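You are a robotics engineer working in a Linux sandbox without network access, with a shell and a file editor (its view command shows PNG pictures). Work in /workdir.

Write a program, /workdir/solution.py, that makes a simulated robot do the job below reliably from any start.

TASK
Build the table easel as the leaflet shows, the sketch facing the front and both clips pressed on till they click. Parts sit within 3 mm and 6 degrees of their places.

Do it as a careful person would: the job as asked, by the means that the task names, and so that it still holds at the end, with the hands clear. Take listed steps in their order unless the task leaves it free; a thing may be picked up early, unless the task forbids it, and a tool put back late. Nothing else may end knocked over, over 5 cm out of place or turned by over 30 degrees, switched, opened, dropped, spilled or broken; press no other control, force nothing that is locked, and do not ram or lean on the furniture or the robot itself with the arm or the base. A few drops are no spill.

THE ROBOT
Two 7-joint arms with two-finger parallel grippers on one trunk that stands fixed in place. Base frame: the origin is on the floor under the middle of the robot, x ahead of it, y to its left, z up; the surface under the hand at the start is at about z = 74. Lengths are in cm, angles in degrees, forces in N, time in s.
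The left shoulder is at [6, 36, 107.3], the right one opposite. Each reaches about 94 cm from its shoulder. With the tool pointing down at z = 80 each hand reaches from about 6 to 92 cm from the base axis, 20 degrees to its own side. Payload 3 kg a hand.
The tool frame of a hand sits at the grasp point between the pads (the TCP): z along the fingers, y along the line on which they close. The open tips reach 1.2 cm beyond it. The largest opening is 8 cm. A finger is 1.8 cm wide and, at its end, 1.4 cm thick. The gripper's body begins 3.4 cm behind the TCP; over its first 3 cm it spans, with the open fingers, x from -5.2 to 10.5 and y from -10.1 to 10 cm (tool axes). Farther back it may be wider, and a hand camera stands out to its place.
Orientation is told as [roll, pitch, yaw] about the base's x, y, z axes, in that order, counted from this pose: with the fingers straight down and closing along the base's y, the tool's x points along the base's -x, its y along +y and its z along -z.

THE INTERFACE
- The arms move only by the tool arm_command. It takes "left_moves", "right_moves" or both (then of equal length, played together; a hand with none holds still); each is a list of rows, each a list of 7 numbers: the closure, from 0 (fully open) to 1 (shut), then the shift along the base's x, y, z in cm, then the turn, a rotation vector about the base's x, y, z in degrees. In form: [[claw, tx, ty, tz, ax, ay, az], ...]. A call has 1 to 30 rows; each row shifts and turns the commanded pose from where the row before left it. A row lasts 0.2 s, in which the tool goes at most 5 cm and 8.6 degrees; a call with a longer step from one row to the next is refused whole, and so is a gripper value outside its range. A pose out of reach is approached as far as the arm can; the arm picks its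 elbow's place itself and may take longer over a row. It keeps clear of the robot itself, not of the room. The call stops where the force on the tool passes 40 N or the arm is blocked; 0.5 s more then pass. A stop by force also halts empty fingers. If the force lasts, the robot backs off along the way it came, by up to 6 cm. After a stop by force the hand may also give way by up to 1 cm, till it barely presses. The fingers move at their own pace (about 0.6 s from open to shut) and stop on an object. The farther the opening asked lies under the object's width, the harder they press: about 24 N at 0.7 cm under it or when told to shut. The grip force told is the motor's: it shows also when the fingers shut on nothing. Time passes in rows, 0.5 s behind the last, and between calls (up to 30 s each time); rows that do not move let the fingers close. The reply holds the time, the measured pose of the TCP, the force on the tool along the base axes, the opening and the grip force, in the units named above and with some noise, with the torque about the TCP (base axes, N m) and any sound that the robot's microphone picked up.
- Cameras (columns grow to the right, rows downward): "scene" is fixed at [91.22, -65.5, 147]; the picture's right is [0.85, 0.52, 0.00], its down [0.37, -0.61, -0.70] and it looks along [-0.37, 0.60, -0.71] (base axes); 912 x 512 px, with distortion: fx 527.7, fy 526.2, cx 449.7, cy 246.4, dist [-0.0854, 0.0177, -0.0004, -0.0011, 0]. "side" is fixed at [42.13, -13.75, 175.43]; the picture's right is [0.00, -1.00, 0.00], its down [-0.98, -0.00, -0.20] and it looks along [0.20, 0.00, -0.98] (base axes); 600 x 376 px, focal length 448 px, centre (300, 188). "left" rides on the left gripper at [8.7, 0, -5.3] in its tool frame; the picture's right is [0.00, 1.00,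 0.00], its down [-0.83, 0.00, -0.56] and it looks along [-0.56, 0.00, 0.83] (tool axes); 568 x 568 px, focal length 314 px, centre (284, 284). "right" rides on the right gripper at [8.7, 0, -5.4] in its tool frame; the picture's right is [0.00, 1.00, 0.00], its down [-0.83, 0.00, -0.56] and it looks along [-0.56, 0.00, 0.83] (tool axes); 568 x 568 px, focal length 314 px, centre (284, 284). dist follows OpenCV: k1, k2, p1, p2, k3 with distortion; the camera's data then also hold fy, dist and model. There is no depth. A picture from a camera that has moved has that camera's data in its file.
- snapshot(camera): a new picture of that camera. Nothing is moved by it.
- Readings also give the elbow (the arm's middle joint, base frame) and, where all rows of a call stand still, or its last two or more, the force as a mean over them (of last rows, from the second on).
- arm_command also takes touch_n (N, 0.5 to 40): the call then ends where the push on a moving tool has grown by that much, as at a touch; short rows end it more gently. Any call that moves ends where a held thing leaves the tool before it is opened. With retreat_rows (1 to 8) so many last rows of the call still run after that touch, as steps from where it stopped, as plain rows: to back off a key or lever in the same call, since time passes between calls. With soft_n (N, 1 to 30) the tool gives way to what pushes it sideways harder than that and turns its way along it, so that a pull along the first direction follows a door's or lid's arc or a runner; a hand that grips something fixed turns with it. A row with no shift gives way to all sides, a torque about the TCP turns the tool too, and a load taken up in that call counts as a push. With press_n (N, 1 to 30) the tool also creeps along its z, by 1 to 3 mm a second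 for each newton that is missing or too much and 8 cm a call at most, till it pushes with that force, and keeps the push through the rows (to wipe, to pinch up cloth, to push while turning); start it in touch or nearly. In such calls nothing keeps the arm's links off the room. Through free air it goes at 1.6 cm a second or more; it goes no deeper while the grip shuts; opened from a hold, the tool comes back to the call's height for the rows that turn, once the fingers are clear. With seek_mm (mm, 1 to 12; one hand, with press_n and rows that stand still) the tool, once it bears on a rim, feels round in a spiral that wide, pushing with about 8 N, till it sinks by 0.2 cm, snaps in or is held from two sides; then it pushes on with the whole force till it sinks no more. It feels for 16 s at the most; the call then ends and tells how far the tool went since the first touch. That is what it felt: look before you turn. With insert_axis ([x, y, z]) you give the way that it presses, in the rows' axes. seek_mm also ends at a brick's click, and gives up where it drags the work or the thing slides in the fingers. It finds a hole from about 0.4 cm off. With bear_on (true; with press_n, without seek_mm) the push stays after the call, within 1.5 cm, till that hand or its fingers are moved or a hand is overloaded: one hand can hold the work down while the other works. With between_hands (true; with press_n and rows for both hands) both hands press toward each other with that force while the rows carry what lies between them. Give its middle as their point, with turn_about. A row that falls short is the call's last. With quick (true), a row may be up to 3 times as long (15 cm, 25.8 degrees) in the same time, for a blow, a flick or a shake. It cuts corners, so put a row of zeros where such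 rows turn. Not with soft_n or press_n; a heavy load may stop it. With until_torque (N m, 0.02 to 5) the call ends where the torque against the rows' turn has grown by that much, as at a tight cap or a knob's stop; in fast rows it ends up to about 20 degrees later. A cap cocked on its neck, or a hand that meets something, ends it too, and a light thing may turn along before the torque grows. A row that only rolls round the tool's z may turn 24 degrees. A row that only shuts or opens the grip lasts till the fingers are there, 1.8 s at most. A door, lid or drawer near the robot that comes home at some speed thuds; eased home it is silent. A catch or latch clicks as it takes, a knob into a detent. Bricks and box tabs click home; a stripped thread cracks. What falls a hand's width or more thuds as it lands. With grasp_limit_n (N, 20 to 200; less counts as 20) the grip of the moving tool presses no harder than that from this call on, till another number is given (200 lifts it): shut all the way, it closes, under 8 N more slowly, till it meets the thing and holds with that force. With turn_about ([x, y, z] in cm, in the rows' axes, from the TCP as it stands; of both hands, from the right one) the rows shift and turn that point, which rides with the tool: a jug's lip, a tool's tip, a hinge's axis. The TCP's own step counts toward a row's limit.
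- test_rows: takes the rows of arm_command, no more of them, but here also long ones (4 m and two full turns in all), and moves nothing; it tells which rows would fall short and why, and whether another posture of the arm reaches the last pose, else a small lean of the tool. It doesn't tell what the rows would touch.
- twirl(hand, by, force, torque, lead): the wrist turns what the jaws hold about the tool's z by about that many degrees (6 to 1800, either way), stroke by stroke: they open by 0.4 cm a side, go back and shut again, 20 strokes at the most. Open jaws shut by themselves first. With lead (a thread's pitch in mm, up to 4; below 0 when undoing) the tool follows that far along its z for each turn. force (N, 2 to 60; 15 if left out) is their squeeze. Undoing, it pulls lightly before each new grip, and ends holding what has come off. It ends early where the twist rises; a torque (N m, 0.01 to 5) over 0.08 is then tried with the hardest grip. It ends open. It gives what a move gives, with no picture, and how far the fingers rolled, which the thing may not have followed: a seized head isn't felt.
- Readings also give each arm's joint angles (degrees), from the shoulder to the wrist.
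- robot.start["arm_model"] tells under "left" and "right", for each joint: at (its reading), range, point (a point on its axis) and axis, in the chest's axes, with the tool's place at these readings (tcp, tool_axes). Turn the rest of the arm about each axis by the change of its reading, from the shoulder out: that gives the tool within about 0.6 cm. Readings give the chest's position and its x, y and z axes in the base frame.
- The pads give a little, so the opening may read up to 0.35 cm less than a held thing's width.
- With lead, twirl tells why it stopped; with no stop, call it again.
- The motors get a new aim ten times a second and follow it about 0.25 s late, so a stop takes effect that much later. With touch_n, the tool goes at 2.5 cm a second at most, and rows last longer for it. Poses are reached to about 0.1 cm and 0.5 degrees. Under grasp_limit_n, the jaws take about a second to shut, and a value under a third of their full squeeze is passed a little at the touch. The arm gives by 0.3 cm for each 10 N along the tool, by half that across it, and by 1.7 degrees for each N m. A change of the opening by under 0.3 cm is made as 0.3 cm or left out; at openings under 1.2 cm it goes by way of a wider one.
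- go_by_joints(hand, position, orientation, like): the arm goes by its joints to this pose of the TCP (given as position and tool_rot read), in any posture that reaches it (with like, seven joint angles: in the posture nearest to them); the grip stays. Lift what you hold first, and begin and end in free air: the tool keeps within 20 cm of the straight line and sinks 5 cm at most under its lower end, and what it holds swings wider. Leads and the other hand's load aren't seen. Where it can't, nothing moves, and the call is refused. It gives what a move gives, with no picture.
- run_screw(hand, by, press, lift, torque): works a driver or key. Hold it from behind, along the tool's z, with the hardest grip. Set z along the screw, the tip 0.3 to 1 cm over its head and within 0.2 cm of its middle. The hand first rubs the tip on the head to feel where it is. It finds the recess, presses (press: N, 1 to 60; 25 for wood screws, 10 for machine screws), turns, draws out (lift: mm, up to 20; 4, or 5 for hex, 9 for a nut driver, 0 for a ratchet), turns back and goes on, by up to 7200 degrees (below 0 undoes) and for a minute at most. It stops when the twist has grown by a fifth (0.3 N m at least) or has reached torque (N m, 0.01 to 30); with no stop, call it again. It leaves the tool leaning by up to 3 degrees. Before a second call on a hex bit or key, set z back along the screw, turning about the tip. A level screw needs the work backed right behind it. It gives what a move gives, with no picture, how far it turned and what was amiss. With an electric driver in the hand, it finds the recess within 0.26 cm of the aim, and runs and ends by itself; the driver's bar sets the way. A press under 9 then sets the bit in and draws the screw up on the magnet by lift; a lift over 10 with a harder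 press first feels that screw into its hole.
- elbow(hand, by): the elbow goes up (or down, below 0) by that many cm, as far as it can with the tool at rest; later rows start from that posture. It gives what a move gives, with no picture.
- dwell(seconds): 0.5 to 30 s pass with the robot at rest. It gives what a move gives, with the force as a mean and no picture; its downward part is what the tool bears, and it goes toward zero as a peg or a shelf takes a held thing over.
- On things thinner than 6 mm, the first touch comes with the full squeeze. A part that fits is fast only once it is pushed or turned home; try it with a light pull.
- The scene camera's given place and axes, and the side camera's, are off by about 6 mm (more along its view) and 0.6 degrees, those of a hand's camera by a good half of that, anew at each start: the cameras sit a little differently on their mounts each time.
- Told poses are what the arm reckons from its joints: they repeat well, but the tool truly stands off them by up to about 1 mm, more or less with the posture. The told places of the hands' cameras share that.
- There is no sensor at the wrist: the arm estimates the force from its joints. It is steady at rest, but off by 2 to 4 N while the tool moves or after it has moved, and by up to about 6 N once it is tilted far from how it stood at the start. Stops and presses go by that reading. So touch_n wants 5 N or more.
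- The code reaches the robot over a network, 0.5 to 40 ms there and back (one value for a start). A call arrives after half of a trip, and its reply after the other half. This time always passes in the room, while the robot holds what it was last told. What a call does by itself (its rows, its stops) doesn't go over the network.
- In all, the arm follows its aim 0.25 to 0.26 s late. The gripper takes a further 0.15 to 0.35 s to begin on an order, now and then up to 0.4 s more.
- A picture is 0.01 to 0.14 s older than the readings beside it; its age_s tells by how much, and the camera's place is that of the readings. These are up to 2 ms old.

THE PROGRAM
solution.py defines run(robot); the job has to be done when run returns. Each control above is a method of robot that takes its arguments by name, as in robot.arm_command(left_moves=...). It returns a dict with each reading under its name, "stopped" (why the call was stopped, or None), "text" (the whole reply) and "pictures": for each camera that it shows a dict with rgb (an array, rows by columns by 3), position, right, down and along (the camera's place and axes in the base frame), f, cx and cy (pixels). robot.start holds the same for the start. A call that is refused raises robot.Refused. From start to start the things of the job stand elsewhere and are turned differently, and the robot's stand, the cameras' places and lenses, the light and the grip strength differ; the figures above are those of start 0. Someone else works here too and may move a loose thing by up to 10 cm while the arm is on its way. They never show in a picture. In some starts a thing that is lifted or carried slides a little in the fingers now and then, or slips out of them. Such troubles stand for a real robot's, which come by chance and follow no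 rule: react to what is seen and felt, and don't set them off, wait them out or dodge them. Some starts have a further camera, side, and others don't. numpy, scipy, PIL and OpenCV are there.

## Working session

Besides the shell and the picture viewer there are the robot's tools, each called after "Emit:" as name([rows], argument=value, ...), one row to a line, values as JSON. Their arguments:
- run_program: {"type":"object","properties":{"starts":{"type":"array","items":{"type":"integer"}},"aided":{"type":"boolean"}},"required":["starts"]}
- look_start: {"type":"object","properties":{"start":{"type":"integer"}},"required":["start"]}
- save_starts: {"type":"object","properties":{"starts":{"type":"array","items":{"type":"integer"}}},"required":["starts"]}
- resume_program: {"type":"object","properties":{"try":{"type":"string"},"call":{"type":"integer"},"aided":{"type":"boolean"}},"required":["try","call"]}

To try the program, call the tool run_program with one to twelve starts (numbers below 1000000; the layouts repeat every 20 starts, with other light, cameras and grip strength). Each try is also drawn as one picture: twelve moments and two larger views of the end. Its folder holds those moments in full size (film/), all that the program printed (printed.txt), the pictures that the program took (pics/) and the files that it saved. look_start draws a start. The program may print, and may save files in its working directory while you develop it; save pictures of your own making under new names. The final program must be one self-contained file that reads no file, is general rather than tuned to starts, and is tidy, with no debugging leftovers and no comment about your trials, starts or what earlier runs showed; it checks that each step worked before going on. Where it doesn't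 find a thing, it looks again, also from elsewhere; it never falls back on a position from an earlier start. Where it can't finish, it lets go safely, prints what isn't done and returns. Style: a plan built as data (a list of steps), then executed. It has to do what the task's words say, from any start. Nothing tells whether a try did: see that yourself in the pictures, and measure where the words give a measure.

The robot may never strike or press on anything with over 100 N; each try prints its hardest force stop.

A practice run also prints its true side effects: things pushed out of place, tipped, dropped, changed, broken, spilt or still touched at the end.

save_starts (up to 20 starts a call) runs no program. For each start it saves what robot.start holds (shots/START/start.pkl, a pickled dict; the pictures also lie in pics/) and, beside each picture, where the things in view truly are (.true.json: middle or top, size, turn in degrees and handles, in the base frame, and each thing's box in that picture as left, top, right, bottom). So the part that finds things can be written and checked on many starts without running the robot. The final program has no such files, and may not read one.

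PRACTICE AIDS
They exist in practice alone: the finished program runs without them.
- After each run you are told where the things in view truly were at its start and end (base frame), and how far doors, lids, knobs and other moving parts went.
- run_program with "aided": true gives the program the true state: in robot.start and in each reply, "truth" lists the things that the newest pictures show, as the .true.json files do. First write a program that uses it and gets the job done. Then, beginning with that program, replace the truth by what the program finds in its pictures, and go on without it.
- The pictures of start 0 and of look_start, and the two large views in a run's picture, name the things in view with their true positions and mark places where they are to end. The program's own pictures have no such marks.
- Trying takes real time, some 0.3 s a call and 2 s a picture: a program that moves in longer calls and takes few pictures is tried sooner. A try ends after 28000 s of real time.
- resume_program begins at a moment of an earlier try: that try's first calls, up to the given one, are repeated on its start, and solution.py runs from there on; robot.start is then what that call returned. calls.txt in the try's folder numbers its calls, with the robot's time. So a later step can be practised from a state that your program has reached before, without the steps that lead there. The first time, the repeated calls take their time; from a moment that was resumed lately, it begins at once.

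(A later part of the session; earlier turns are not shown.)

Emit:
run_program(starts=[1], aided=true)

```text
start 1: the program ran to its end; ended at 14 s after 14 calls; force stops 0; side effects: none; picture: runs/002_start1/film.png
truly, at the start (base frame, cm): easel base middle [56.3, 0.6, 75.0], turned -90.0 degrees; easel side middle [57.5, 28.5, 82.1], turned -90.0 degrees; easel side middle [57.5, 20.5, 82.1], turned -90.0 degrees; cross rail middle [37.1, 21.6, 75.4], turned 85.0 degrees; cross rail middle [69.5, 25.5, 75.4], turned -86.0 degrees; pencil ledge middle [39.9, -0.1, 75.1], turned 124.0 degrees; drawing board middle [67.6, -26.3, 82.2], turned -83.0 degrees; stump cup middle [48.7, -21.3, 77.0], turned -60.0 degrees; board clip middle [60.0, -23.2, 77.9], turned -83.0 degrees; board clip middle [60.9, -31.1, 77.9], turned -83.0 degrees; slotted rack middle [52.5, 24.5, 74.9], turned -90.0 degrees; board holder middle [63.6, -26.8, 76.0], turned -83.0 degrees; easel leaflet middle [83.1, 1.1, 87.3], turned -93.0 degrees; eraser pack middle [62.0, -47.0, 74.9], turned -83.0 degrees; brown mailer left inner wall middle [44.6, -51.6, 74.1], turned to 0.0 degrees (shut 90.0, open 0.0)
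truly, at the end (base frame, cm): easel base middle [56.3, 0.6, 75.0], turned -90.0 degrees; easel side middle [57.5, 28.5, 82.1], turned -90.0 degrees; easel side middle [57.5, 20.5, 82.1], turned -90.0 degrees; cross rail middle [37.1, 21.6, 75.4], turned 85.0 degrees; cross rail middle [69.5, 25.5, 75.4], turned -86.0 degrees; pencil ledge middle [39.9, -0.1, 75.1], turned 124.0 degrees; drawing board middle [67.6, -26.3, 82.2], turned -83.0 degrees; stump cup middle [48.7, -21.3, 77.0], turned -60.0 degrees; board clip middle [60.0, -23.2, 77.9], turned -83.0 degrees; board clip middle [60.9, -31.1, 77.9], turned -83.0 degrees; slotted rack middle [52.5, 24.5, 74.9], turned -90.0 degrees; board holder middle [63.6, -26.8, 76.0], turned -83.0 degrees; eraser pack middle [62.0, -47.0, 74.9], turned -83.0 degrees; brown mailer left inner wall middle [44.6, -51.6, 74.1], turned to 0.0 degrees (shut 90.0, open 0.0); brown mailer left wall top middle [44.6, -54.5, 74.1], turned to 0.0 degrees (shut 90.0, open 0.0); brown mailer left back ear middle [53.0, -57.9, 74.1], turned to 0.0 degrees (shut 90.0, open 0.0)
truly, parts that move: brown mailer left inner wall turns from 90 (shut) to 0 (open) degrees: 0 at the start, 0 to 0 on the way, 0 at the end; brown mailer left wall top turns from 90 (shut) to 0 (open) degrees: 0 at the start, 0 to 0 on the way, 0 at the end; brown mailer left back ear turns from 90 (shut) to 0 (open) degrees: 0 at the start, 0 to 0 on the way, 0 at the end
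5.1], 'size': [19.0, 2.9, 2.3], 'yaw': 124.0, 'tilt': 0, 'foot_top_z': [74.0, 76.3]}, {'name': 'drawing board', 'centre': [67.6, -26.3, 82.2], 'size': [19.0, 0.6, 15.5], 'yaw': -83.0, 'tilt': 0, 'foot_top_z': [74.5, 90.0]}, {'name': 'stump cup', 'centre': [48.7, -21.3, 77.0], 'size': [3.6, 3.6, 6.0], 'yaw': -60.0, 'tilt': 0, 'foot_top_z': [74.0, 80.0]}, {'name': 'board clip', 'centre': [60.0, -23.2, 77.9], 'size': [3.0, 1.3, 2.6], 'yaw': -83.0, 'tilt': 0, 'foot_top_z': [76.6, 79.2]}, {'name': 'board clip', 'centre': [60.9, -31.1, 77.9], 'size': [3.0, 1.3, 2.6], 'yaw': -83.0, 'tilt': 0, 'foot_top_z': [76.6, 79.2]}, {'name': 'slotted rack', 'centre': [52.5, 24.5, 74.9], 'size': [17.0, 25.0, 1.8], 'yaw': -90.0, 'tilt': 0, 'foot_top_z': [74.0, 75.8]}, {'name': 'board holder', 'centre': [63.6, -26.8, 76.0], 'size': [20.0, 12.0, 4.0], 'yaw': -83.0, 'tilt': 0, 'foot_top_z': [74.0, 78.0]}, {'name': 'easel leaflet', 'centre': [83.1, 1.1, 87.3], 'size': [42.0, 19.3, 26.5], 'yaw': -93.0, 'tilt': 0, 'foot_top_z': [74.0, 100.5]}, {'name': 'eraser pack', 'centre': [62.0, -47.0, 74.9], 'size': [5.6, 4.0, 1.8], 'yaw': -83.0, 'tilt': 0, 'foot_top_z': [74.0, 75.8]}, {'name': 'brown mailer left inner wall', 'centre': [44.6, -51.6, 74.1], 'handles': [[44.6, -49.8, 74.1]], 'moves': 'turns', 'axis': [1.0, 0.0, 0.0], 'pivot': [44.6, -54.2, 74.1], 'now': 0.0, 'shut_open': [90.0, 0.0]}]
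go right [ 50. -35. 110.] [49.98, -34.98, 109.92] [0.1, -0.1, -0.1] None [] 1.18
go left [ 80.69  12.23 101.67] [80.66, 12.28, 101.64] [-0.1, -24.1, -3.0] None [] 1.98
snap 0.7775280475616455 ['stopped', 'text', 'taken', 'truth', 'pictures']
go left [ 80.69   0.23 101.67] [80.65, 0.26, 101.67] [0.0, -24.0, -3.0] None [] 1.07
snap 1.1635470390319824 ['stopped', 'text', 'taken', 'truth', 'pictures']
go left [ 80.69  -9.77 101.67] [80.52, -8.43, 101.68] [-0.2, -23.9, -3.1] None [] 1.38
snap 0.858659029006958 ['stopped', 'text', 'taken', 'truth', 'pictures']
go left [76.19 -9.77 94.17] [76.05, -8.44, 94.22] [-0.2, -24.0, -3.0] None [] 1.04
snap 0.7669506072998047 ['stopped', 'text', 'taken', 'truth', 'pictures']
go left [76.19  0.23 94.17] [75.9, 1.45, 94.14] [-0.3, -24.1, -3.0] None [] 0.84
snap 0.7474339008331299 ['stopped', 'text', 'taken', 'truth', 'pictures']
go left [76.19 12.23 94.17] [76.02, 13.47, 94.22] [-0.3, -24.1, -3.1] None [] 0.94
snap 1.2393569946289062 ['stopped', 'text', 'taken', 'truth', 'pictures']
taken
go left [ 50.  30. 112.] [49.89, 31.13, 112.0] [-0.1, -0.1, -0.2] None [] 2.51
```

```bash
cd /workdir; ls -R runs | head -60; head -c 1200 runs/002_start1/printed.txt; echo; cat runs/002_start1/calls.txt | cut -c1-300
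```

```text
runs:
002_start1

runs/002_start1:
calls.txt
film
film.png
pics
printed.txt
solution.py

runs/002_start1/film:
00_0s.png
01_0s.png
02_5s.png
03_5s.png
04_5s.png
05_5s.png
06_11s.png
07_11s.png
08_11s.png
09_11s.png
10_14s.png
11_14s.png

runs/002_start1/pics:
000_left.json
000_left.png
000_right.json
000_right.png
000_scene.json
000_scene.png
000_side.json
000_side.png
003_left.json
003_left.png
006_left.json
006_left.png
008_left.json
008_left.png
010_left.json
010_left.png
012_left.json
012_left.png
015_left.json
015_left.png
/workdir/runs/002_start1 ['.link', 'solution.py', 'printed.txt', 'pics'] 3.13.15 (main, Aug  5 2026, 12:25:43) [GCC 15.3.0] True 2
['Refused', 'start']
[{'name': 'easel base', 'centre': [56.3, 0.6, 75.0], 'size': [24.0, 15.0, 2.0], 'yaw': -90.0, 'tilt': 0, 'foot_top_z': [74.0, 76.0]}, {'name': 'easel side', 'centre': [57.5, 28.5, 82.1], 'size': [0.9, 12.0, 15.0], 'yaw': -90.0, 'tilt': 0, 'foot_top_z': [74.6, 89.6]}, {'name': 'easel side', 'centre': [57.5, 20.5, 82.1], 'size': [0.9, 12.0, 15.0], 'yaw': -90.0, 'tilt': 0, 'foot_top_z': [74.6, 89.6]}, {'name': 'cross rail', 'centre': [37.1, 21.6, 75.4], 'size': [16.0, 0.9, 2.8], 'yaw': 85.0, 'tilt': 0, 'foot_top_z': [74.0, 76.8]}, {'name': 'cross rail', 'centre': [69.5, 25.5, 75.4], 'size': [16.0, 0.9, 2.8], 'yaw': -86.0, 'tilt': 0, 'foot_top_z': [74.0, 76.8]}, {'name': 'pencil ledge', 'centre': [39.9, -0.1, 75.1], 'size': [19.0, 2.9, 2.3], 'yaw': 124.0, 'tilt': 0, 'foot_top_z': [74.0, 76.3]}, {'name': 'drawing board', 'centre': [67.6, -26.3, 82.2], 'size': [19.0, 0.6, 15.5], 'yaw': -83.0, 'tilt': 0, 'foot_top_z': [74.5, 90.0]}, {'name': 'stump cup', 'centre': [48.7, -21.3, 77.0], 'size': [3.6, 3.6, 6.0], 'yaw': -60.0, 'tilt': 0, 'foot
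1 1.6 s arm_command
2 4.2 s arm_command
3 4.2 s snapshot
4 5.5 s arm_command
5 5.5 s snapshot
6 7.0 s arm_command
7 7.1 s snapshot
8 8.7 s arm_command
9 8.7 s snapshot
10 9.9 s arm_command
11 9.9 s snapshot
12 11.1 s arm_command
13 11.1 s snapshot
14 14.2 s arm_command
```

```bash
cd /workdir; python3 -c "
import cv2,numpy as np,glob
fs=sorted(glob.glob('runs/002_start1/pics/0*_left.png'))[1:]
ims=[cv2.rotate(cv2.imread(f),cv2.ROTATE_180) for f in fs]
ims=[ims[i] for i in (0,1,2,5,4,3)]
cv2.imwrite('tmp/a.png',np.vstack([np.hstack(ims[:3]),np.hstack(ims[3:])]))
"
```

```text
(no output)
```

View /workdir/tmp/a.png

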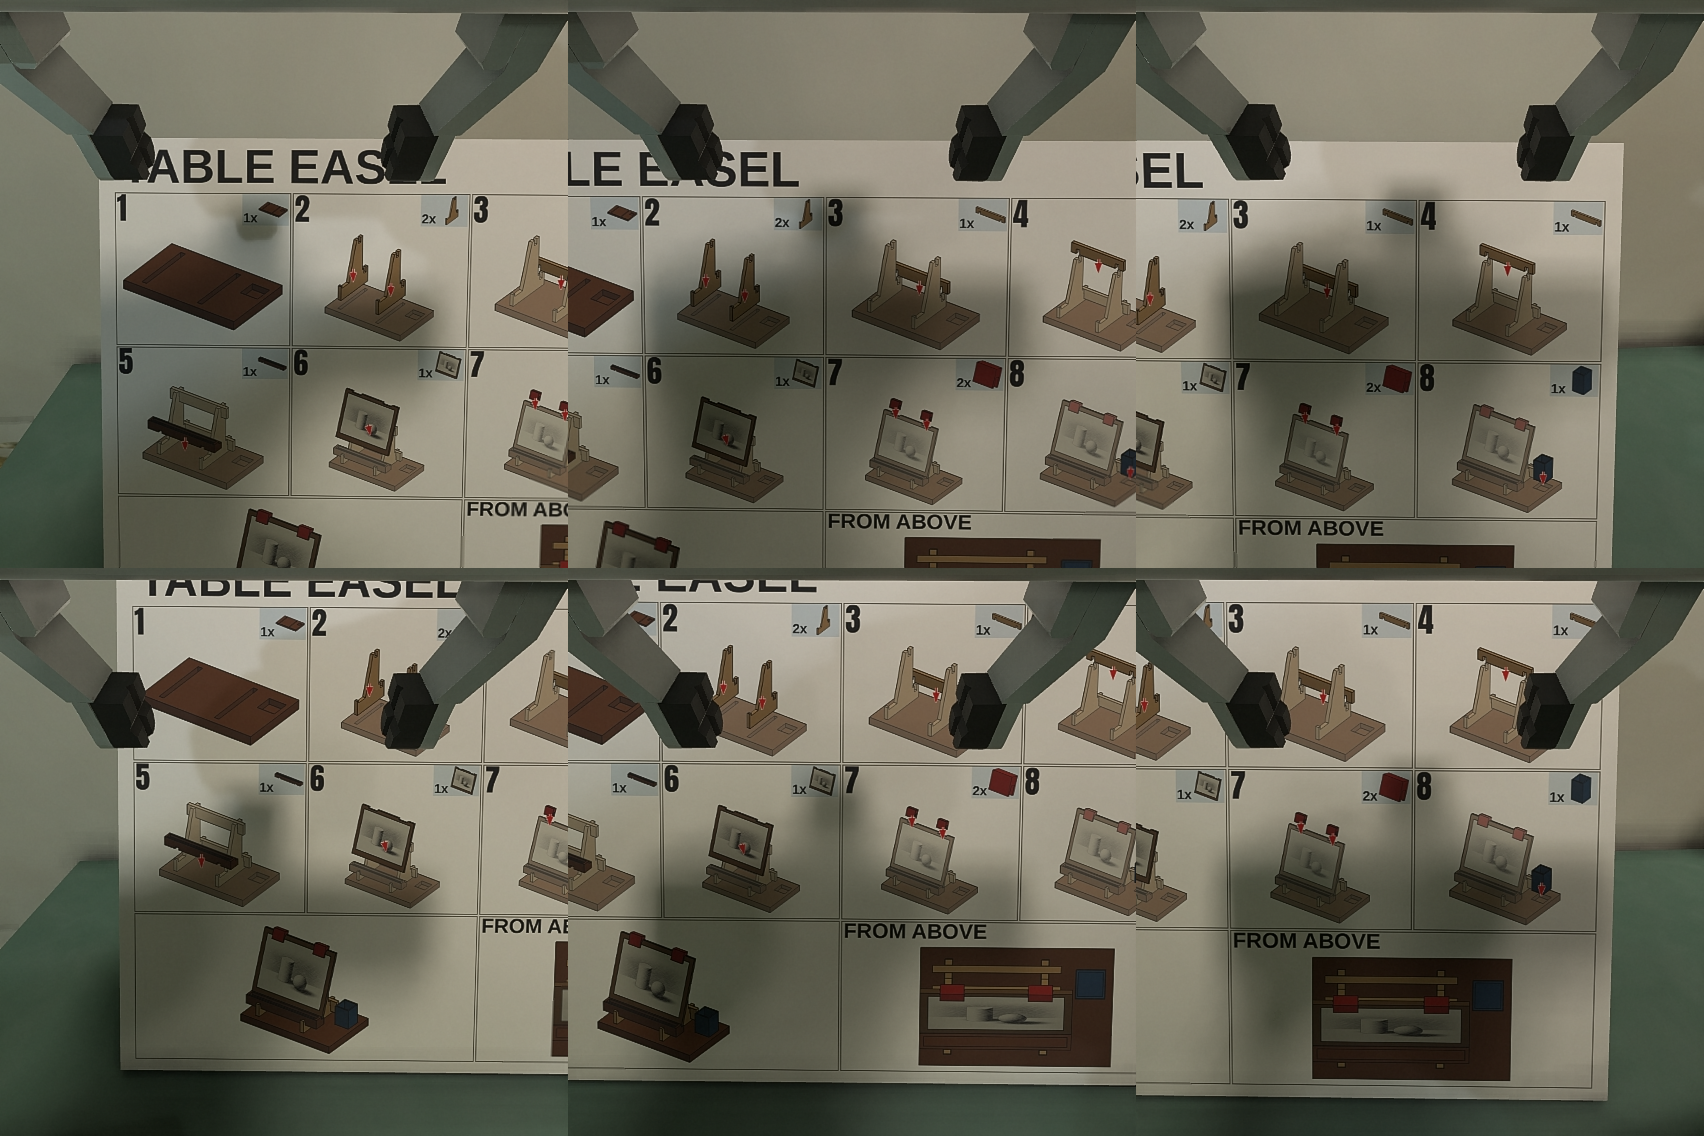

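View /workdir/runs/002_start1/film.png

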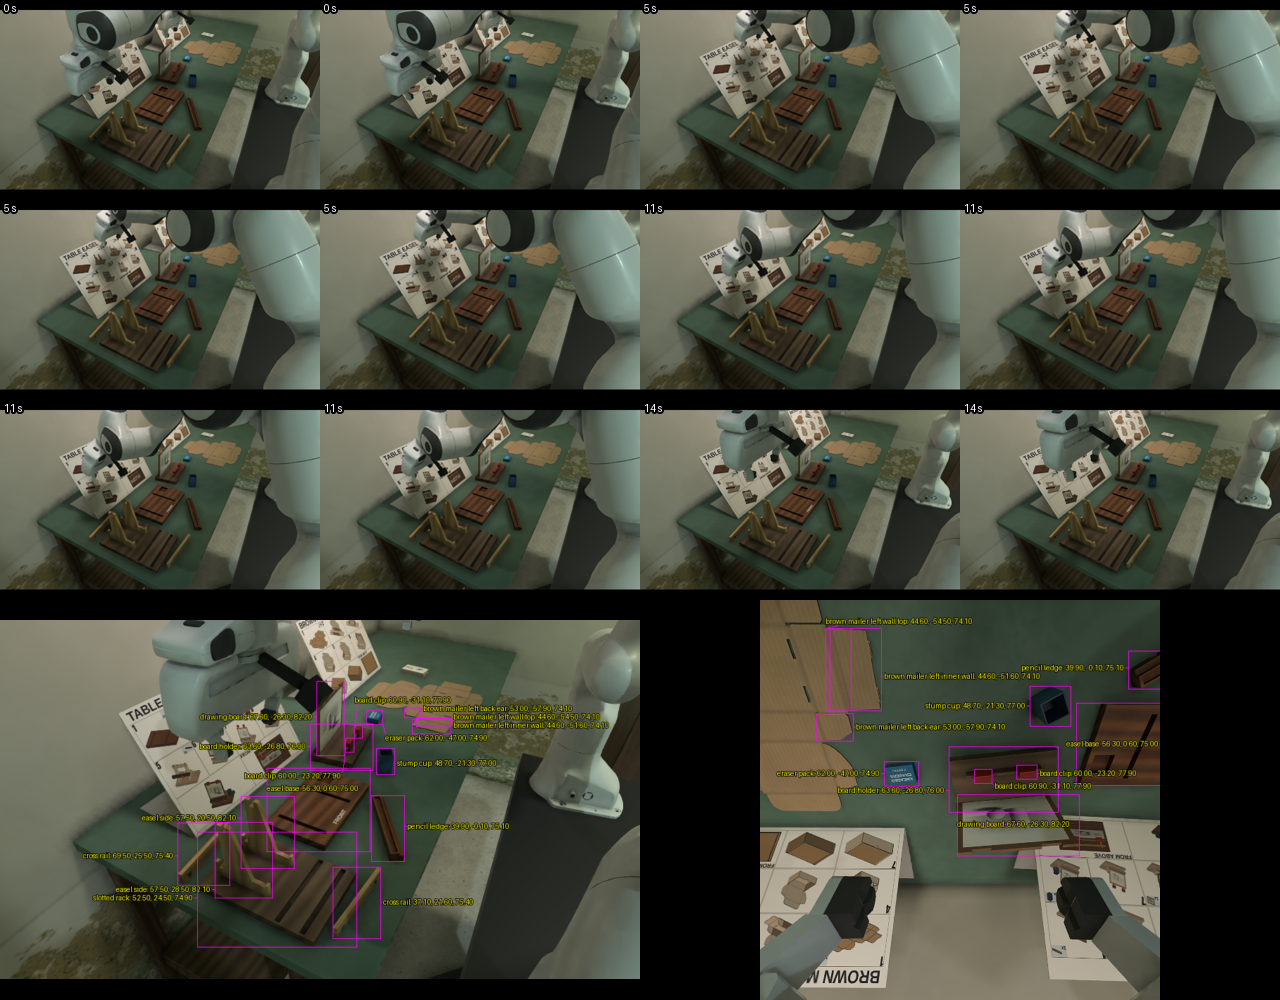

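```bash
cd /workdir; python3 -c "
import cv2,numpy as np,glob
a=cv2.imread('tmp/a.png')
def cr(x,y,w=170,h=150,s=3.4):
    c=a[y:y+h,x:x+w].astype(np.float32)
    g=cv2.dilate(cv2.GaussianBlur(c,(0,0),2),np.ones((45,45))); g=cv2.GaussianBlur(g,(0,0),12)
    c=np.clip(c/g*235,0,255).astype(np.uint8)
    return cv2.resize(c,(578,510),interpolation=cv2.INTER_CUBIC)
ps=[cr(295,195),cr(835,205),cr(1425,210),cr(135,765),cr(305,765),cr(840,770),cr(1420,772),cr(220,915),cr(1300,940,220,150)]
cv2.imwrite('tmp/b.png',np.vstack([np.hstack(ps[i*3:i*3+3]) for i in range(3)]))
"
```

```text
(no output)
```

View /workdir/tmp/b.png

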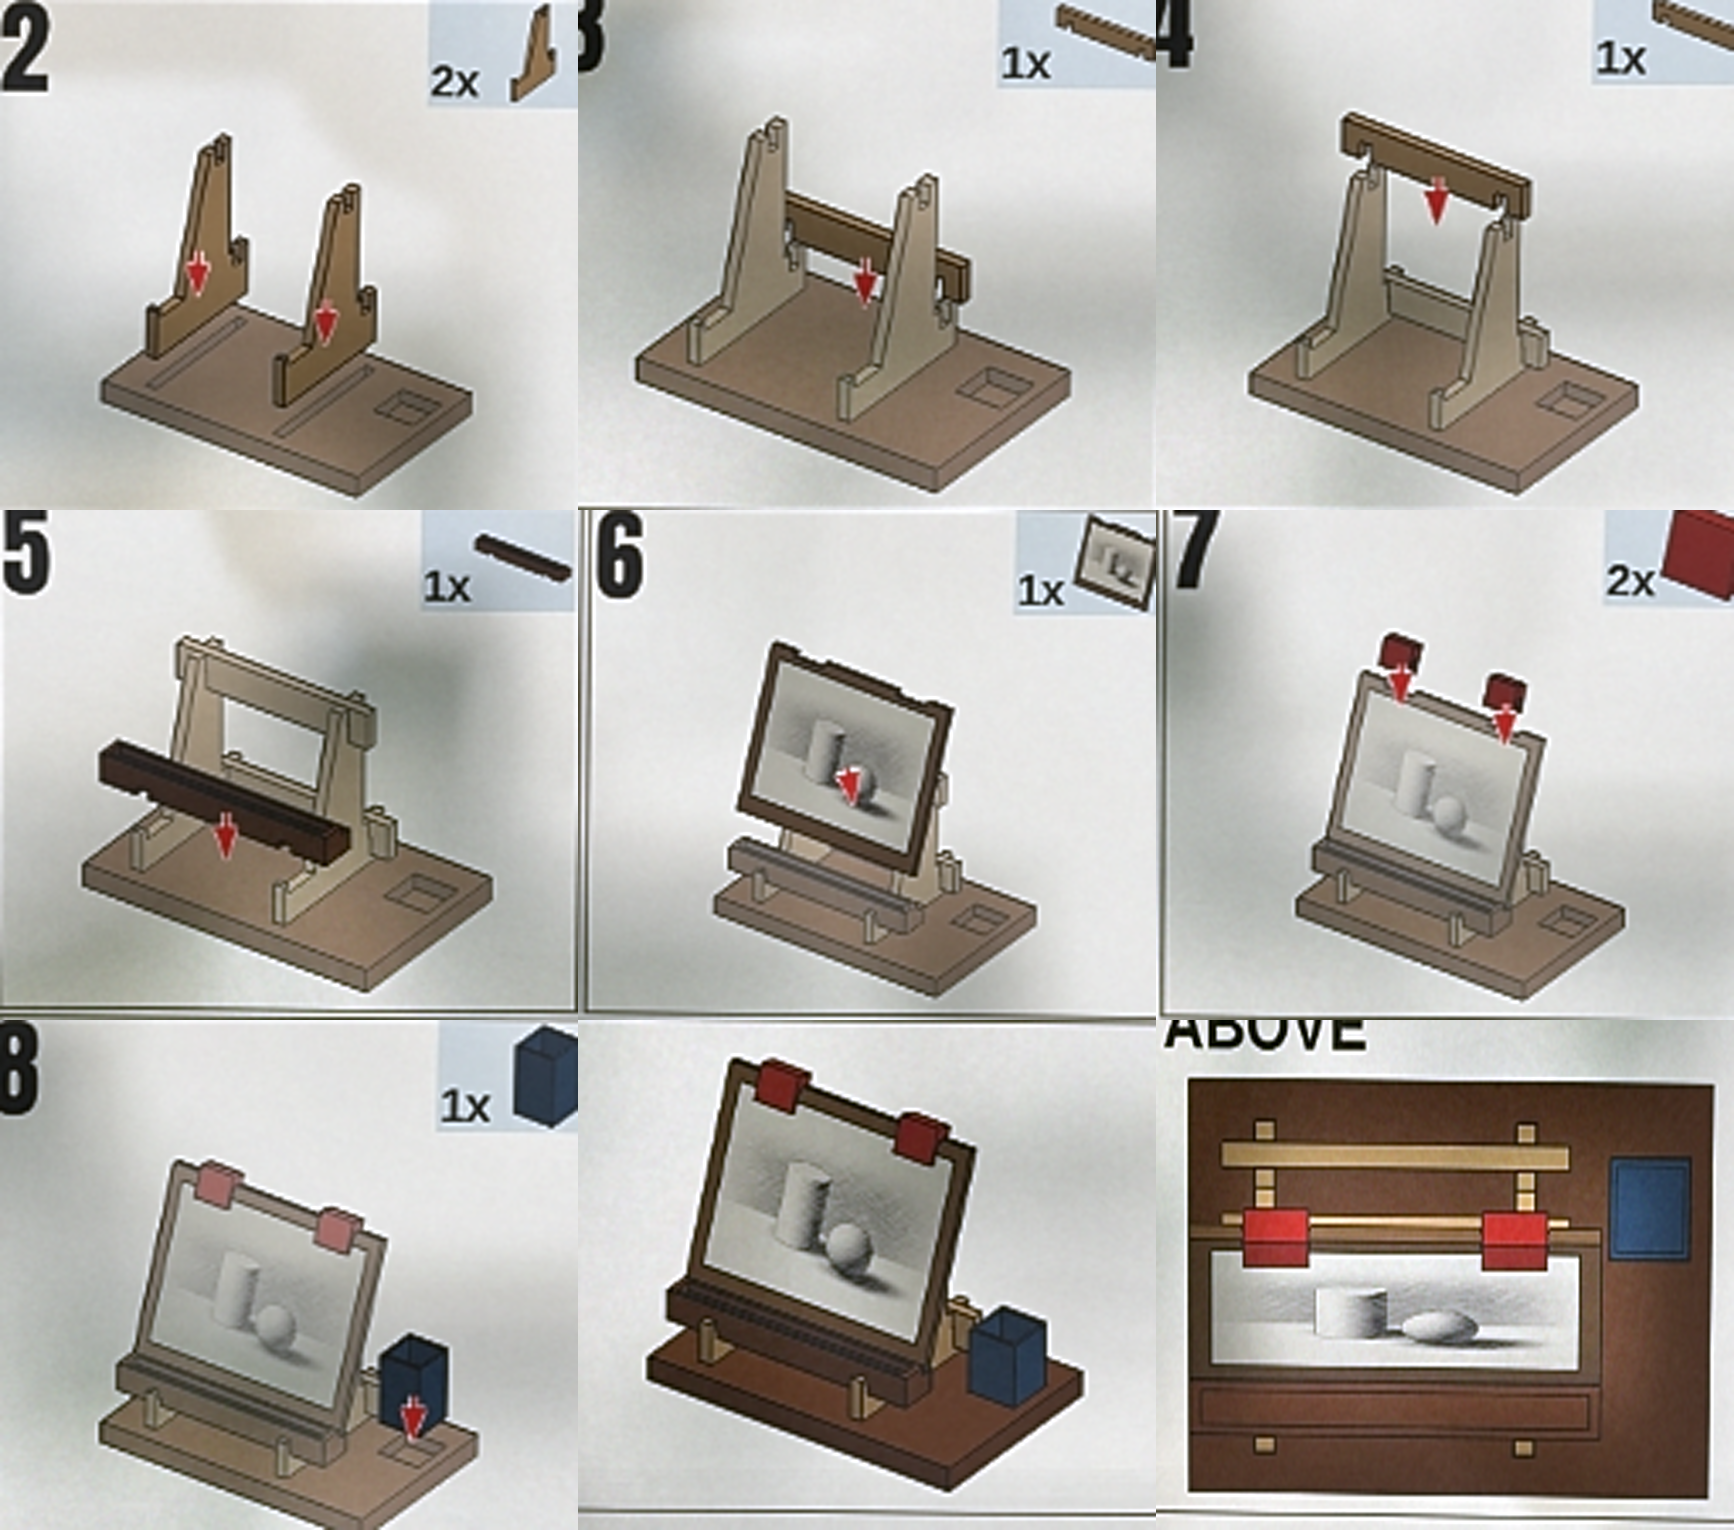

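```bash
cd /workdir; mkdir -p dev; cat > dev/basic.py <<'E'
import numpy as np, os, sys, pickle, time
from scipy.spatial.transform import Rotation as Rot
R0=np.diag([-1.,1,-1])
def R_of(rpy): return Rot.from_euler('xyz',rpy,degrees=True).as_matrix()@R0
CAM=np.array([8.7,0,-5.35]); AL=np.array([-.5625,0,.8268])
LOG=[]
class Arm:
    def __init__(s,robot,name):
        s.r=robot; s.n=name; s.o=robot.start; s.p=np.array(robot.start[name+'_position']); s.R=R_of(robot.start[name+'_tool_rot']); s.c=0.
    def cmd(s,rows,**k):
        rows=[[float(x) for x in r] for r in rows]
        o=s.r.arm_command(**{s.n+'_moves':rows},**k); s.o=o
        return o
    def sync(s):
        s.p=np.array(s.o[s.n+'_position']); s.R=R_of(s.o[s.n+'_tool_rot'])
    def go(s,p,R=None,step=4.5,tail=0,**k):
        if R is None: R=s.R
        p=np.array(p,float); d=p-s.p; w=Rot.from_matrix(R@s.R.T).as_rotvec(degrees=True)
        n=int(max(1,np.ceil(np.linalg.norm(d)/step),np.ceil(np.linalg.norm(w)/8)))
        rows=[[s.c,*(d/n),*(w/n)]]*n+[[s.c,0,0,0,0,0,0]]*tail
        o=s.cmd(rows,**k)
        s.p=p;s.R=R
        e=np.array(o[s.n+'_position'])-p; er=Rot.from_matrix(R_of(o[s.n+'_tool_rot'])@R.T).as_rotvec(degrees=True)
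        print('go',s.n,p.round(2),'err',e.round(2),er.round(1),o['stopped'],'F',o[s.n+'_wrist_force'],o[s.n+'_torque'],'gap',o[s.n+'_finger_gap'],o[s.n+'_grip_force'],o[s.n+'_joint angles'])
        if o['stopped'] or np.linalg.norm(e)>0.4 or np.linalg.norm(er)>1.5:
            print(o['text'][:300]); s.sync()
        return o
    def grip(s,c,**k):
        s.c=c; o=s.cmd([[c,0,0,0,0,0,0]]*3,**k); print('grip',c,o[s.n+'_finger_gap'],o[s.n+'_grip_force'],o[s.n+'_wrist_force']); return o
    def snap(s,tag='',cam=None):
        o=s.r.snapshot(camera=cam or s.n)
        p=dict(o['pictures'][cam or s.n]); p['tag']=tag; p['tcp']=s.o[s.n+'_position']; p['rot']=s.o[s.n+'_tool_rot']; p['truth']=o.get('truth'); p['arm']=s.n; p['gap']=s.o[s.n+'_finger_gap']
        LOG.append(p); return p
    def look(s,target,dist,rpy,tag='',up=0):
        R=R_of(rpy); c=np.array(target,float)-R@AL*dist+R@np.array([-.8268,0,-.5625])*up
        s.go(c-R@CAM,R,tail=2); return s.snap(tag)
def save(): pickle.dump(LOG,open('log.pkl','wb'))
E
cat > solution.py <<'E'
import sys; sys.path.insert(0,'/workdir/dev')
from basic import *
def run(robot):
    L=Arm(robot,'left');R=Arm(robot,'right')
    R.go([50,-45,110],R0)
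    # sides: from the left, from the right
    L.go([50,40,108],R_of([0,0,-90]))
    L.look([57.5,28.5,82],20,[35,0,-90][:0] or [0,-25,-90],'side left',up=3)
    L.look([57.5,28.5,82],18,[0,-45,-90],'side left flat',up=3)
    L.look([57.5,28.5,86],16,[0,-45,-90],'side left top',up=3)
    L.go([50,40,110],R_of([0,0,-90]))
    L.go([50,28,110],R_of([0,0,0]))
    L.look([56,24.5,80],28,[0,34,0],'rack top',up=3)
    L.look([57,24.5,82],22,[0,0,0],'rack front',up=3)
    L.go([35,24,108],R_of([0,0,0]))
    L.look([37.1,21.6,75.4],17,[0,-20,-5],'rail',up=3)
    L.look([37.1,21.6,75.4],17,[0,15,-5],'rail',up=3)
    L.go([42,5,100],R_of([0,0,34]))
    L.look([39.9,-.1,75],18,[0,-20,34],'ledge',up=3)
    L.look([39.9,-.1,75],18,[0,34,34],'ledge top',up=3)
    L.go([50,5,100],R_of([0,0,0]))
    L.look([56.3,0.6,76],22,[0,34,0],'base top',up=3)
    L.look([56.3,0.6,76],22,[0,0,0],'base',up=3)
    L.go([45,35,112],R0)
    R.go([50,-27,105],R0)
    R.look([67.6,-26.3,82],21,[0,-30,7],'board',up=3)
    R.look([60.5,-27,78],16,[0,-10,7],'clips',up=3)
    R.go([50,-27,105],R0)
    R.look([63,-27,80],30,[0,34,7],'holder top',up=3)
    R.go([50,-27,110],R0)
    R.go([60,-40,110],R_of([0,0,97]))
    R.look([61,-31,78],16,[0,-35,97],'clips end',up=3)
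    R.look([65,-31,83],20,[0,-35,97],'board end',up=3)
    R.go([60,-45,110],R_of([0,0,97]))
    R.go([45,-25,105],R0)
    R.look([48.7,-21.3,78],17,[0,10,0],'cup',up=3)
    R.go([45,-25,105],R0)
    save()
E
```

```text
(no output)
```

Emit:
run_program(starts=[1], aided=true)

```text
start 1: the program ran to its end; ended at 68 s after 49 calls; force stops 0; side effects: none; picture: runs/003_start1/film.png
truly, at the start (base frame, cm): easel base middle [56.3, 0.6, 75.0], turned -90.0 degrees; easel side middle [57.5, 28.5, 82.1], turned -90.0 degrees; easel side middle [57.5, 20.5, 82.1], turned -90.0 degrees; cross rail middle [37.1, 21.6, 75.4], turned 85.0 degrees; cross rail middle [69.5, 25.5, 75.4], turned -86.0 degrees; pencil ledge middle [39.9, -0.1, 75.1], turned 124.0 degrees; drawing board middle [67.6, -26.3, 82.2], turned -83.0 degrees; stump cup middle [48.7, -21.3, 77.0], turned -60.0 degrees; board clip middle [60.0, -23.2, 77.9], turned -83.0 degrees; board clip middle [60.9, -31.1, 77.9], turned -83.0 degrees; slotted rack middle [52.5, 24.5, 74.9], turned -90.0 degrees; board holder middle [63.6, -26.8, 76.0], turned -83.0 degrees; easel leaflet middle [83.1, 1.1, 87.3], turned -93.0 degrees; eraser pack middle [62.0, -47.0, 74.9], turned -83.0 degrees; brown mailer left inner wall middle [44.6, -51.6, 74.1], turned to 0.0 degrees (shut 90.0, open 0.0)
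truly, at the end (base frame, cm): easel base middle [56.3, 0.6, 75.0], turned -90.0 degrees; easel side middle [57.5, 28.5, 82.1], turned -90.0 degrees; easel side middle [57.5, 20.5, 82.1], turned -90.0 degrees; cross rail middle [37.1, 21.6, 75.4], turned 85.0 degrees; cross rail middle [69.5, 25.5, 75.4], turned -86.0 degrees; pencil ledge middle [39.9, -0.1, 75.1], turned 124.0 degrees; drawing board middle [68.2, -26.1, 82.2], turned -83.0 degrees; stump cup middle [48.7, -21.3, 77.0], turned -60.0 degrees; board clip middle [60.0, -23.2, 77.9], turned -83.0 degrees; board clip middle [60.9, -31.1, 77.9], turned -83.0 degrees; board holder middle [63.6, -26.8, 76.0], turned -83.0 degrees; slotted rack middle [52.5, 24.5, 74.9], turned -90.0 degrees; brown mailer left inner wall middle [44.6, -51.6, 74.1], turned to 0.0 degrees (shut 90.0, open 0.0); eraser pack middle [62.0, -47.0, 74.9], turned -83.0 degrees; brown mailer left wall top middle [44.6, -54.5, 74.1], turned to 0.0 degrees (shut 90.0, open 0.0); brown mailer left outer wall middle [44.6, -57.5, 74.1], turned to -0.0 degrees (shut 90.0, open 0.0)
truly, parts that move: brown mailer left inner wall turns from 90 (shut) to 0 (open) degrees: 0 at the start, 0 to 0 on the way, 0 at the end; brown mailer left wall top turns from 90 (shut) to 0 (open) degrees: 0 at the start, 0 to 0 on the way, 0 at the end; brown mailer left back ear turns from 90 (shut) to 0 (open) degrees: 0 at the start, 0 to 0 on the way, 0 at the end; brown mailer left outer wall turns from 90 (shut) to 0 (open) degrees: -0 at the start, -0 to -0 on the way, -0 at the end; brown mailer left lid wing turns from 90 (shut) to 0 (open) degrees: 0 at the start, 0 to 0 on the way, 0 at the end
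r [-0.08  0.03 -0.06] [-0.1 -0.   0.2] None F [-0.9, 0.1, 0.0] [0.05, -0.09, 0.01] gap 8.0 0.0 [-84.5, -47.4, 112.4, 111.4, 52.3, 59.5, 3.8]
go left [ 45.  35. 112.] err [-0.06  0.01 -0.09] [-0.1 -0.2 -0. ] None F [-0.8, -0.9, 0.7] [0.12, -0.13, -0.02] gap 8.0 0.1 [-53.3, -44.4, 44.4, 139.4, 30.3, 77.3, -25.6]
go right [ 50. -27. 105.] err [ 0.01  0.04 -0.09] [-0.2  0.  -0.2] None F [-1.1, 0.2, 0.0] [0.12, -0.09, -0.03] gap 8.0 0.0 [6.7, -15.4, 4.8, 138.8, 1.3, 56.6, 10.8]
go right [ 60.26 -27.2   93.55] err [ 0.02 -0.03 -0.02] [-0.1 -0.   0. ] None F [0.2, 1.5, -1.1] [0.11, -0.1, -0.21] gap 8.0 0.1 [9.1, 7.5, -3.3, 144.9, -20.2, -2.6, 19.3]
go right [ 60.98 -26.94  87.8 ] err [-0.06  0.03  0.  ] [ 0.2 -0.2  0. ] None F [-0.5, 0.8, -1.0] [0.02, 0.06, -0.02] gap 8.0 0.0 [-1.0, 16.3, 9.7, 133.1, -7.6, 20.8, 7.9]
go right [ 50. -27. 105.] err [-0.04  0.05 -0.07] [ 0.1 -0.  -0.1] None F [-0.3, 0.0, -1.9] [0.16, -0.16, -0.05] gap 8.0 0.1 [-0.5, -15.9, 11.7, 139.0, 4.0, 56.6, 8.6]
go right [ 70.05 -26.13 100.71] err [-0.02  0.03 -0.1 ] [0.1 0.2 0. ] None F [0.4, 0.0, 0.6] [-0.04, 0.19, -0.09] gap 8.0 0.1 [3.7, 52.0, 9.9, 47.2, -5.3, 115.4, 4.3]
go right [ 50. -27. 110.] err [ 0.09  0.06 -0.06] [ 0.   0.2 -0.1] None F [-2.3, 0.6, 0.4] [0.08, -0.32, -0.14] gap 8.0 0.0 [-0.7, -18.3, 11.4, 133.6, 4.0, 64.6, 8.4]
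go right [ 60. -40. 110.] err [-0.03  0.03  0.03] [-0.   0.1 -0.3] None F [0.6, -0.3, 0.0] [0.18, 0.14, 0.04] gap 8.0 0.0 [0.5, -2.3, -4.6, 116.9, -0.2, 65.5, -100.7]
go right [ 61.45 -34.67  87.09] err [0.04 0.09 0.06] [-0.2 -0.3 -0.2] None F [1.1, -0.9, 0.9] [0.32, 0.03, 0.0] gap 8.0 0.0 [-6.8, 23.7, -0.2, 118.5, 42.5, 55.5, -134.1]
go right [ 65.91 -38.39  93.51] err [-0.07  0.06  0.  ] [-0.1  0.2  0. ] None F [-0.3, -1.6, -0.3] [0.36, 0.03, -0.07] gap 8.0 0.0 [-9.2, 24.4, -2.1, 106.6, 37.3, 66.5, -128.7]
go right [ 60. -45. 110.] err [ 0.06  0.07 -0.04] [ 0.3 -0.1 -0.3] None F [1.1, 0.0, -0.5] [0.21, 0.17, -0.16] gap 8.0 0.0 [-2.9, -1.1, -6.6, 115.6, 0.2, 65.5, -106.2]
go right [ 45. -25. 105.] err [0.07 0.01 0.01] [ 0.  -0.1  0.1] None F [0.0, 1.3, 0.6] [0.0, -0.01, -0.22] gap 8.0 0.0 [-0.6, -24.3, 15.7, 146.1, 7.6, 57.5, 9.6]
go right [ 52.1  -21.3   87.95] err [ 0.07  0.08 -0.  ] [-0.2 -0.1  0.1] None F [0.3, 0.0, 0.6] [0.09, 0.03, 0.0] gap 8.0 0.1 [-0.9, 12.2, 17.8, 133.4, -1.6, 44.5, 17.9]
go right [ 45. -25. 105.] err [0.1  0.03 0.  ] [ 0.1 -0.2  0.1] None F [1.2, 0.2, 0.3] [0.02, 0.16, -0.08] gap 8.0 0.0 [-0.6, -24.4, 15.7, 146.2, 7.6, 57.4, 9.5]
```

Emit:
look_start(start=3)

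```text
t: 0.0
left_position: [57.4, 26.6, 104.01]
left_tool_rot: [0.0, 0.0, 0.0]
left_wrist_force: [0.0, 0.0, 0.0]
left_torque: [0.0, 0.0, 0.0]
left_finger_gap: 7.99
left_grip_force: 0.0
left_joint angles: [8.0, -2.3, 2.4, 126.1, 0.1, 56.2, 10.3]
left_elbow: [12.82, 34.71, 139.21]
right_position: [59.64, -22.69, 100.05]
right_tool_rot: [0.0, 0.0, 0.1]
right_wrist_force: [0.0, 0.0, 0.0]
right_torque: [0.0, 0.0, 0.0]
right_finger_gap: 7.99
right_grip_force: 0.1
right_joint angles: [9.5, 5.4, 4.5, 122.8, -0.5, 51.8, 14.1]
right_elbow: [16.91, -33.48, 138.01]
chest position: [0.0, 0.0, 107.31]
chest axes: [[1.0, 0.0004, 0.0], [-0.0004, 1.0, 0.0], [0.0, 0.0, 1.0]]
pictures: runs/004_start3/pics/000_scene.png, runs/004_start3/pics/000_right.png, runs/004_start3/pics/000_left.png, runs/004_start3/pics/000_side.png
```

```bash
cd /workdir; cat > dev/sheet.py <<'E'
import sys,pickle,cv2,numpy as np
def sheet(pics,out,cols=3,scale=1.0,gain=1.0,rot=True):
    ims=[]
    for i,p in pics:
        im=cv2.cvtColor(np.asarray(p['rgb']),cv2.COLOR_RGB2BGR)
        if rot: im=cv2.rotate(im,cv2.ROTATE_180)
        im=np.clip(255*(im/255.)**(1/gain),0,255).astype(np.uint8)
        im=cv2.resize(im,(int(568*scale),int(568*scale)),interpolation=cv2.INTER_CUBIC if scale>1 else cv2.INTER_AREA)
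        cv2.putText(im,f"{i} {p.get('tag','')}",(4,18),0,0.55,(0,255,255),1,cv2.LINE_AA); ims.append(im)
    while len(ims)%cols: ims.append(np.zeros_like(ims[0]))
    cv2.imwrite(out,np.vstack([np.hstack(ims[i:i+cols]) for i in range(0,len(ims),cols)]))
if __name__=='__main__':
    L=pickle.load(open(sys.argv[1]+'/log.pkl','rb'))
    idx=eval('list('+sys.argv[2]+')')
    sheet([(i,L[i]) for i in idx],'/workdir/tmp/a.png',int(sys.argv[3]) if len(sys.argv)>3 else 3,float(sys.argv[4]) if len(sys.argv)>4 else 1,float(sys.argv[5]) if len(sys.argv)>5 else 1.3)
E
python3 dev/sheet.py runs/003_start1 'range(9)'; cp tmp/a.png tmp/b.png;  python3 dev/sheet.py runs/003_start1 'range(9,17)'; python3 -c "
import pickle
for p in pickle.load(open('runs/003_start1/log.pkl','rb')): print(p['tag'],[(t['centre'],t['tilt']) for t in p['truth'] if t['name']=='drawing board'])"
```

```text
side left [([67.6, -26.3, 82.2], 0)]
side left flat [([67.6, -26.3, 82.2], 0)]
side left top [([67.6, -26.3, 82.2], 0)]
rack top [([67.6, -26.3, 82.2], 0)]
rack front [([67.6, -26.3, 82.2], 0)]
rail [([67.6, -26.3, 82.2], 0)]
rail [([67.6, -26.3, 82.2], 0)]
ledge [([67.6, -26.3, 82.2], 0)]
ledge top [([67.6, -26.3, 82.2], 0)]
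base top [([67.6, -26.3, 82.2], 0)]
base [([67.6, -26.3, 82.2], 0)]
board [([67.6, -26.3, 82.2], 0)]
clips [([67.6, -26.3, 82.2], 0)]
holder top [([67.6, -26.3, 82.2], 0)]
clips end [([67.6, -26.2, 82.2], 0)]
board end [([68.2, -26.1, 82.2], 5)]
cup [([68.2, -26.1, 82.2], 5)]
```

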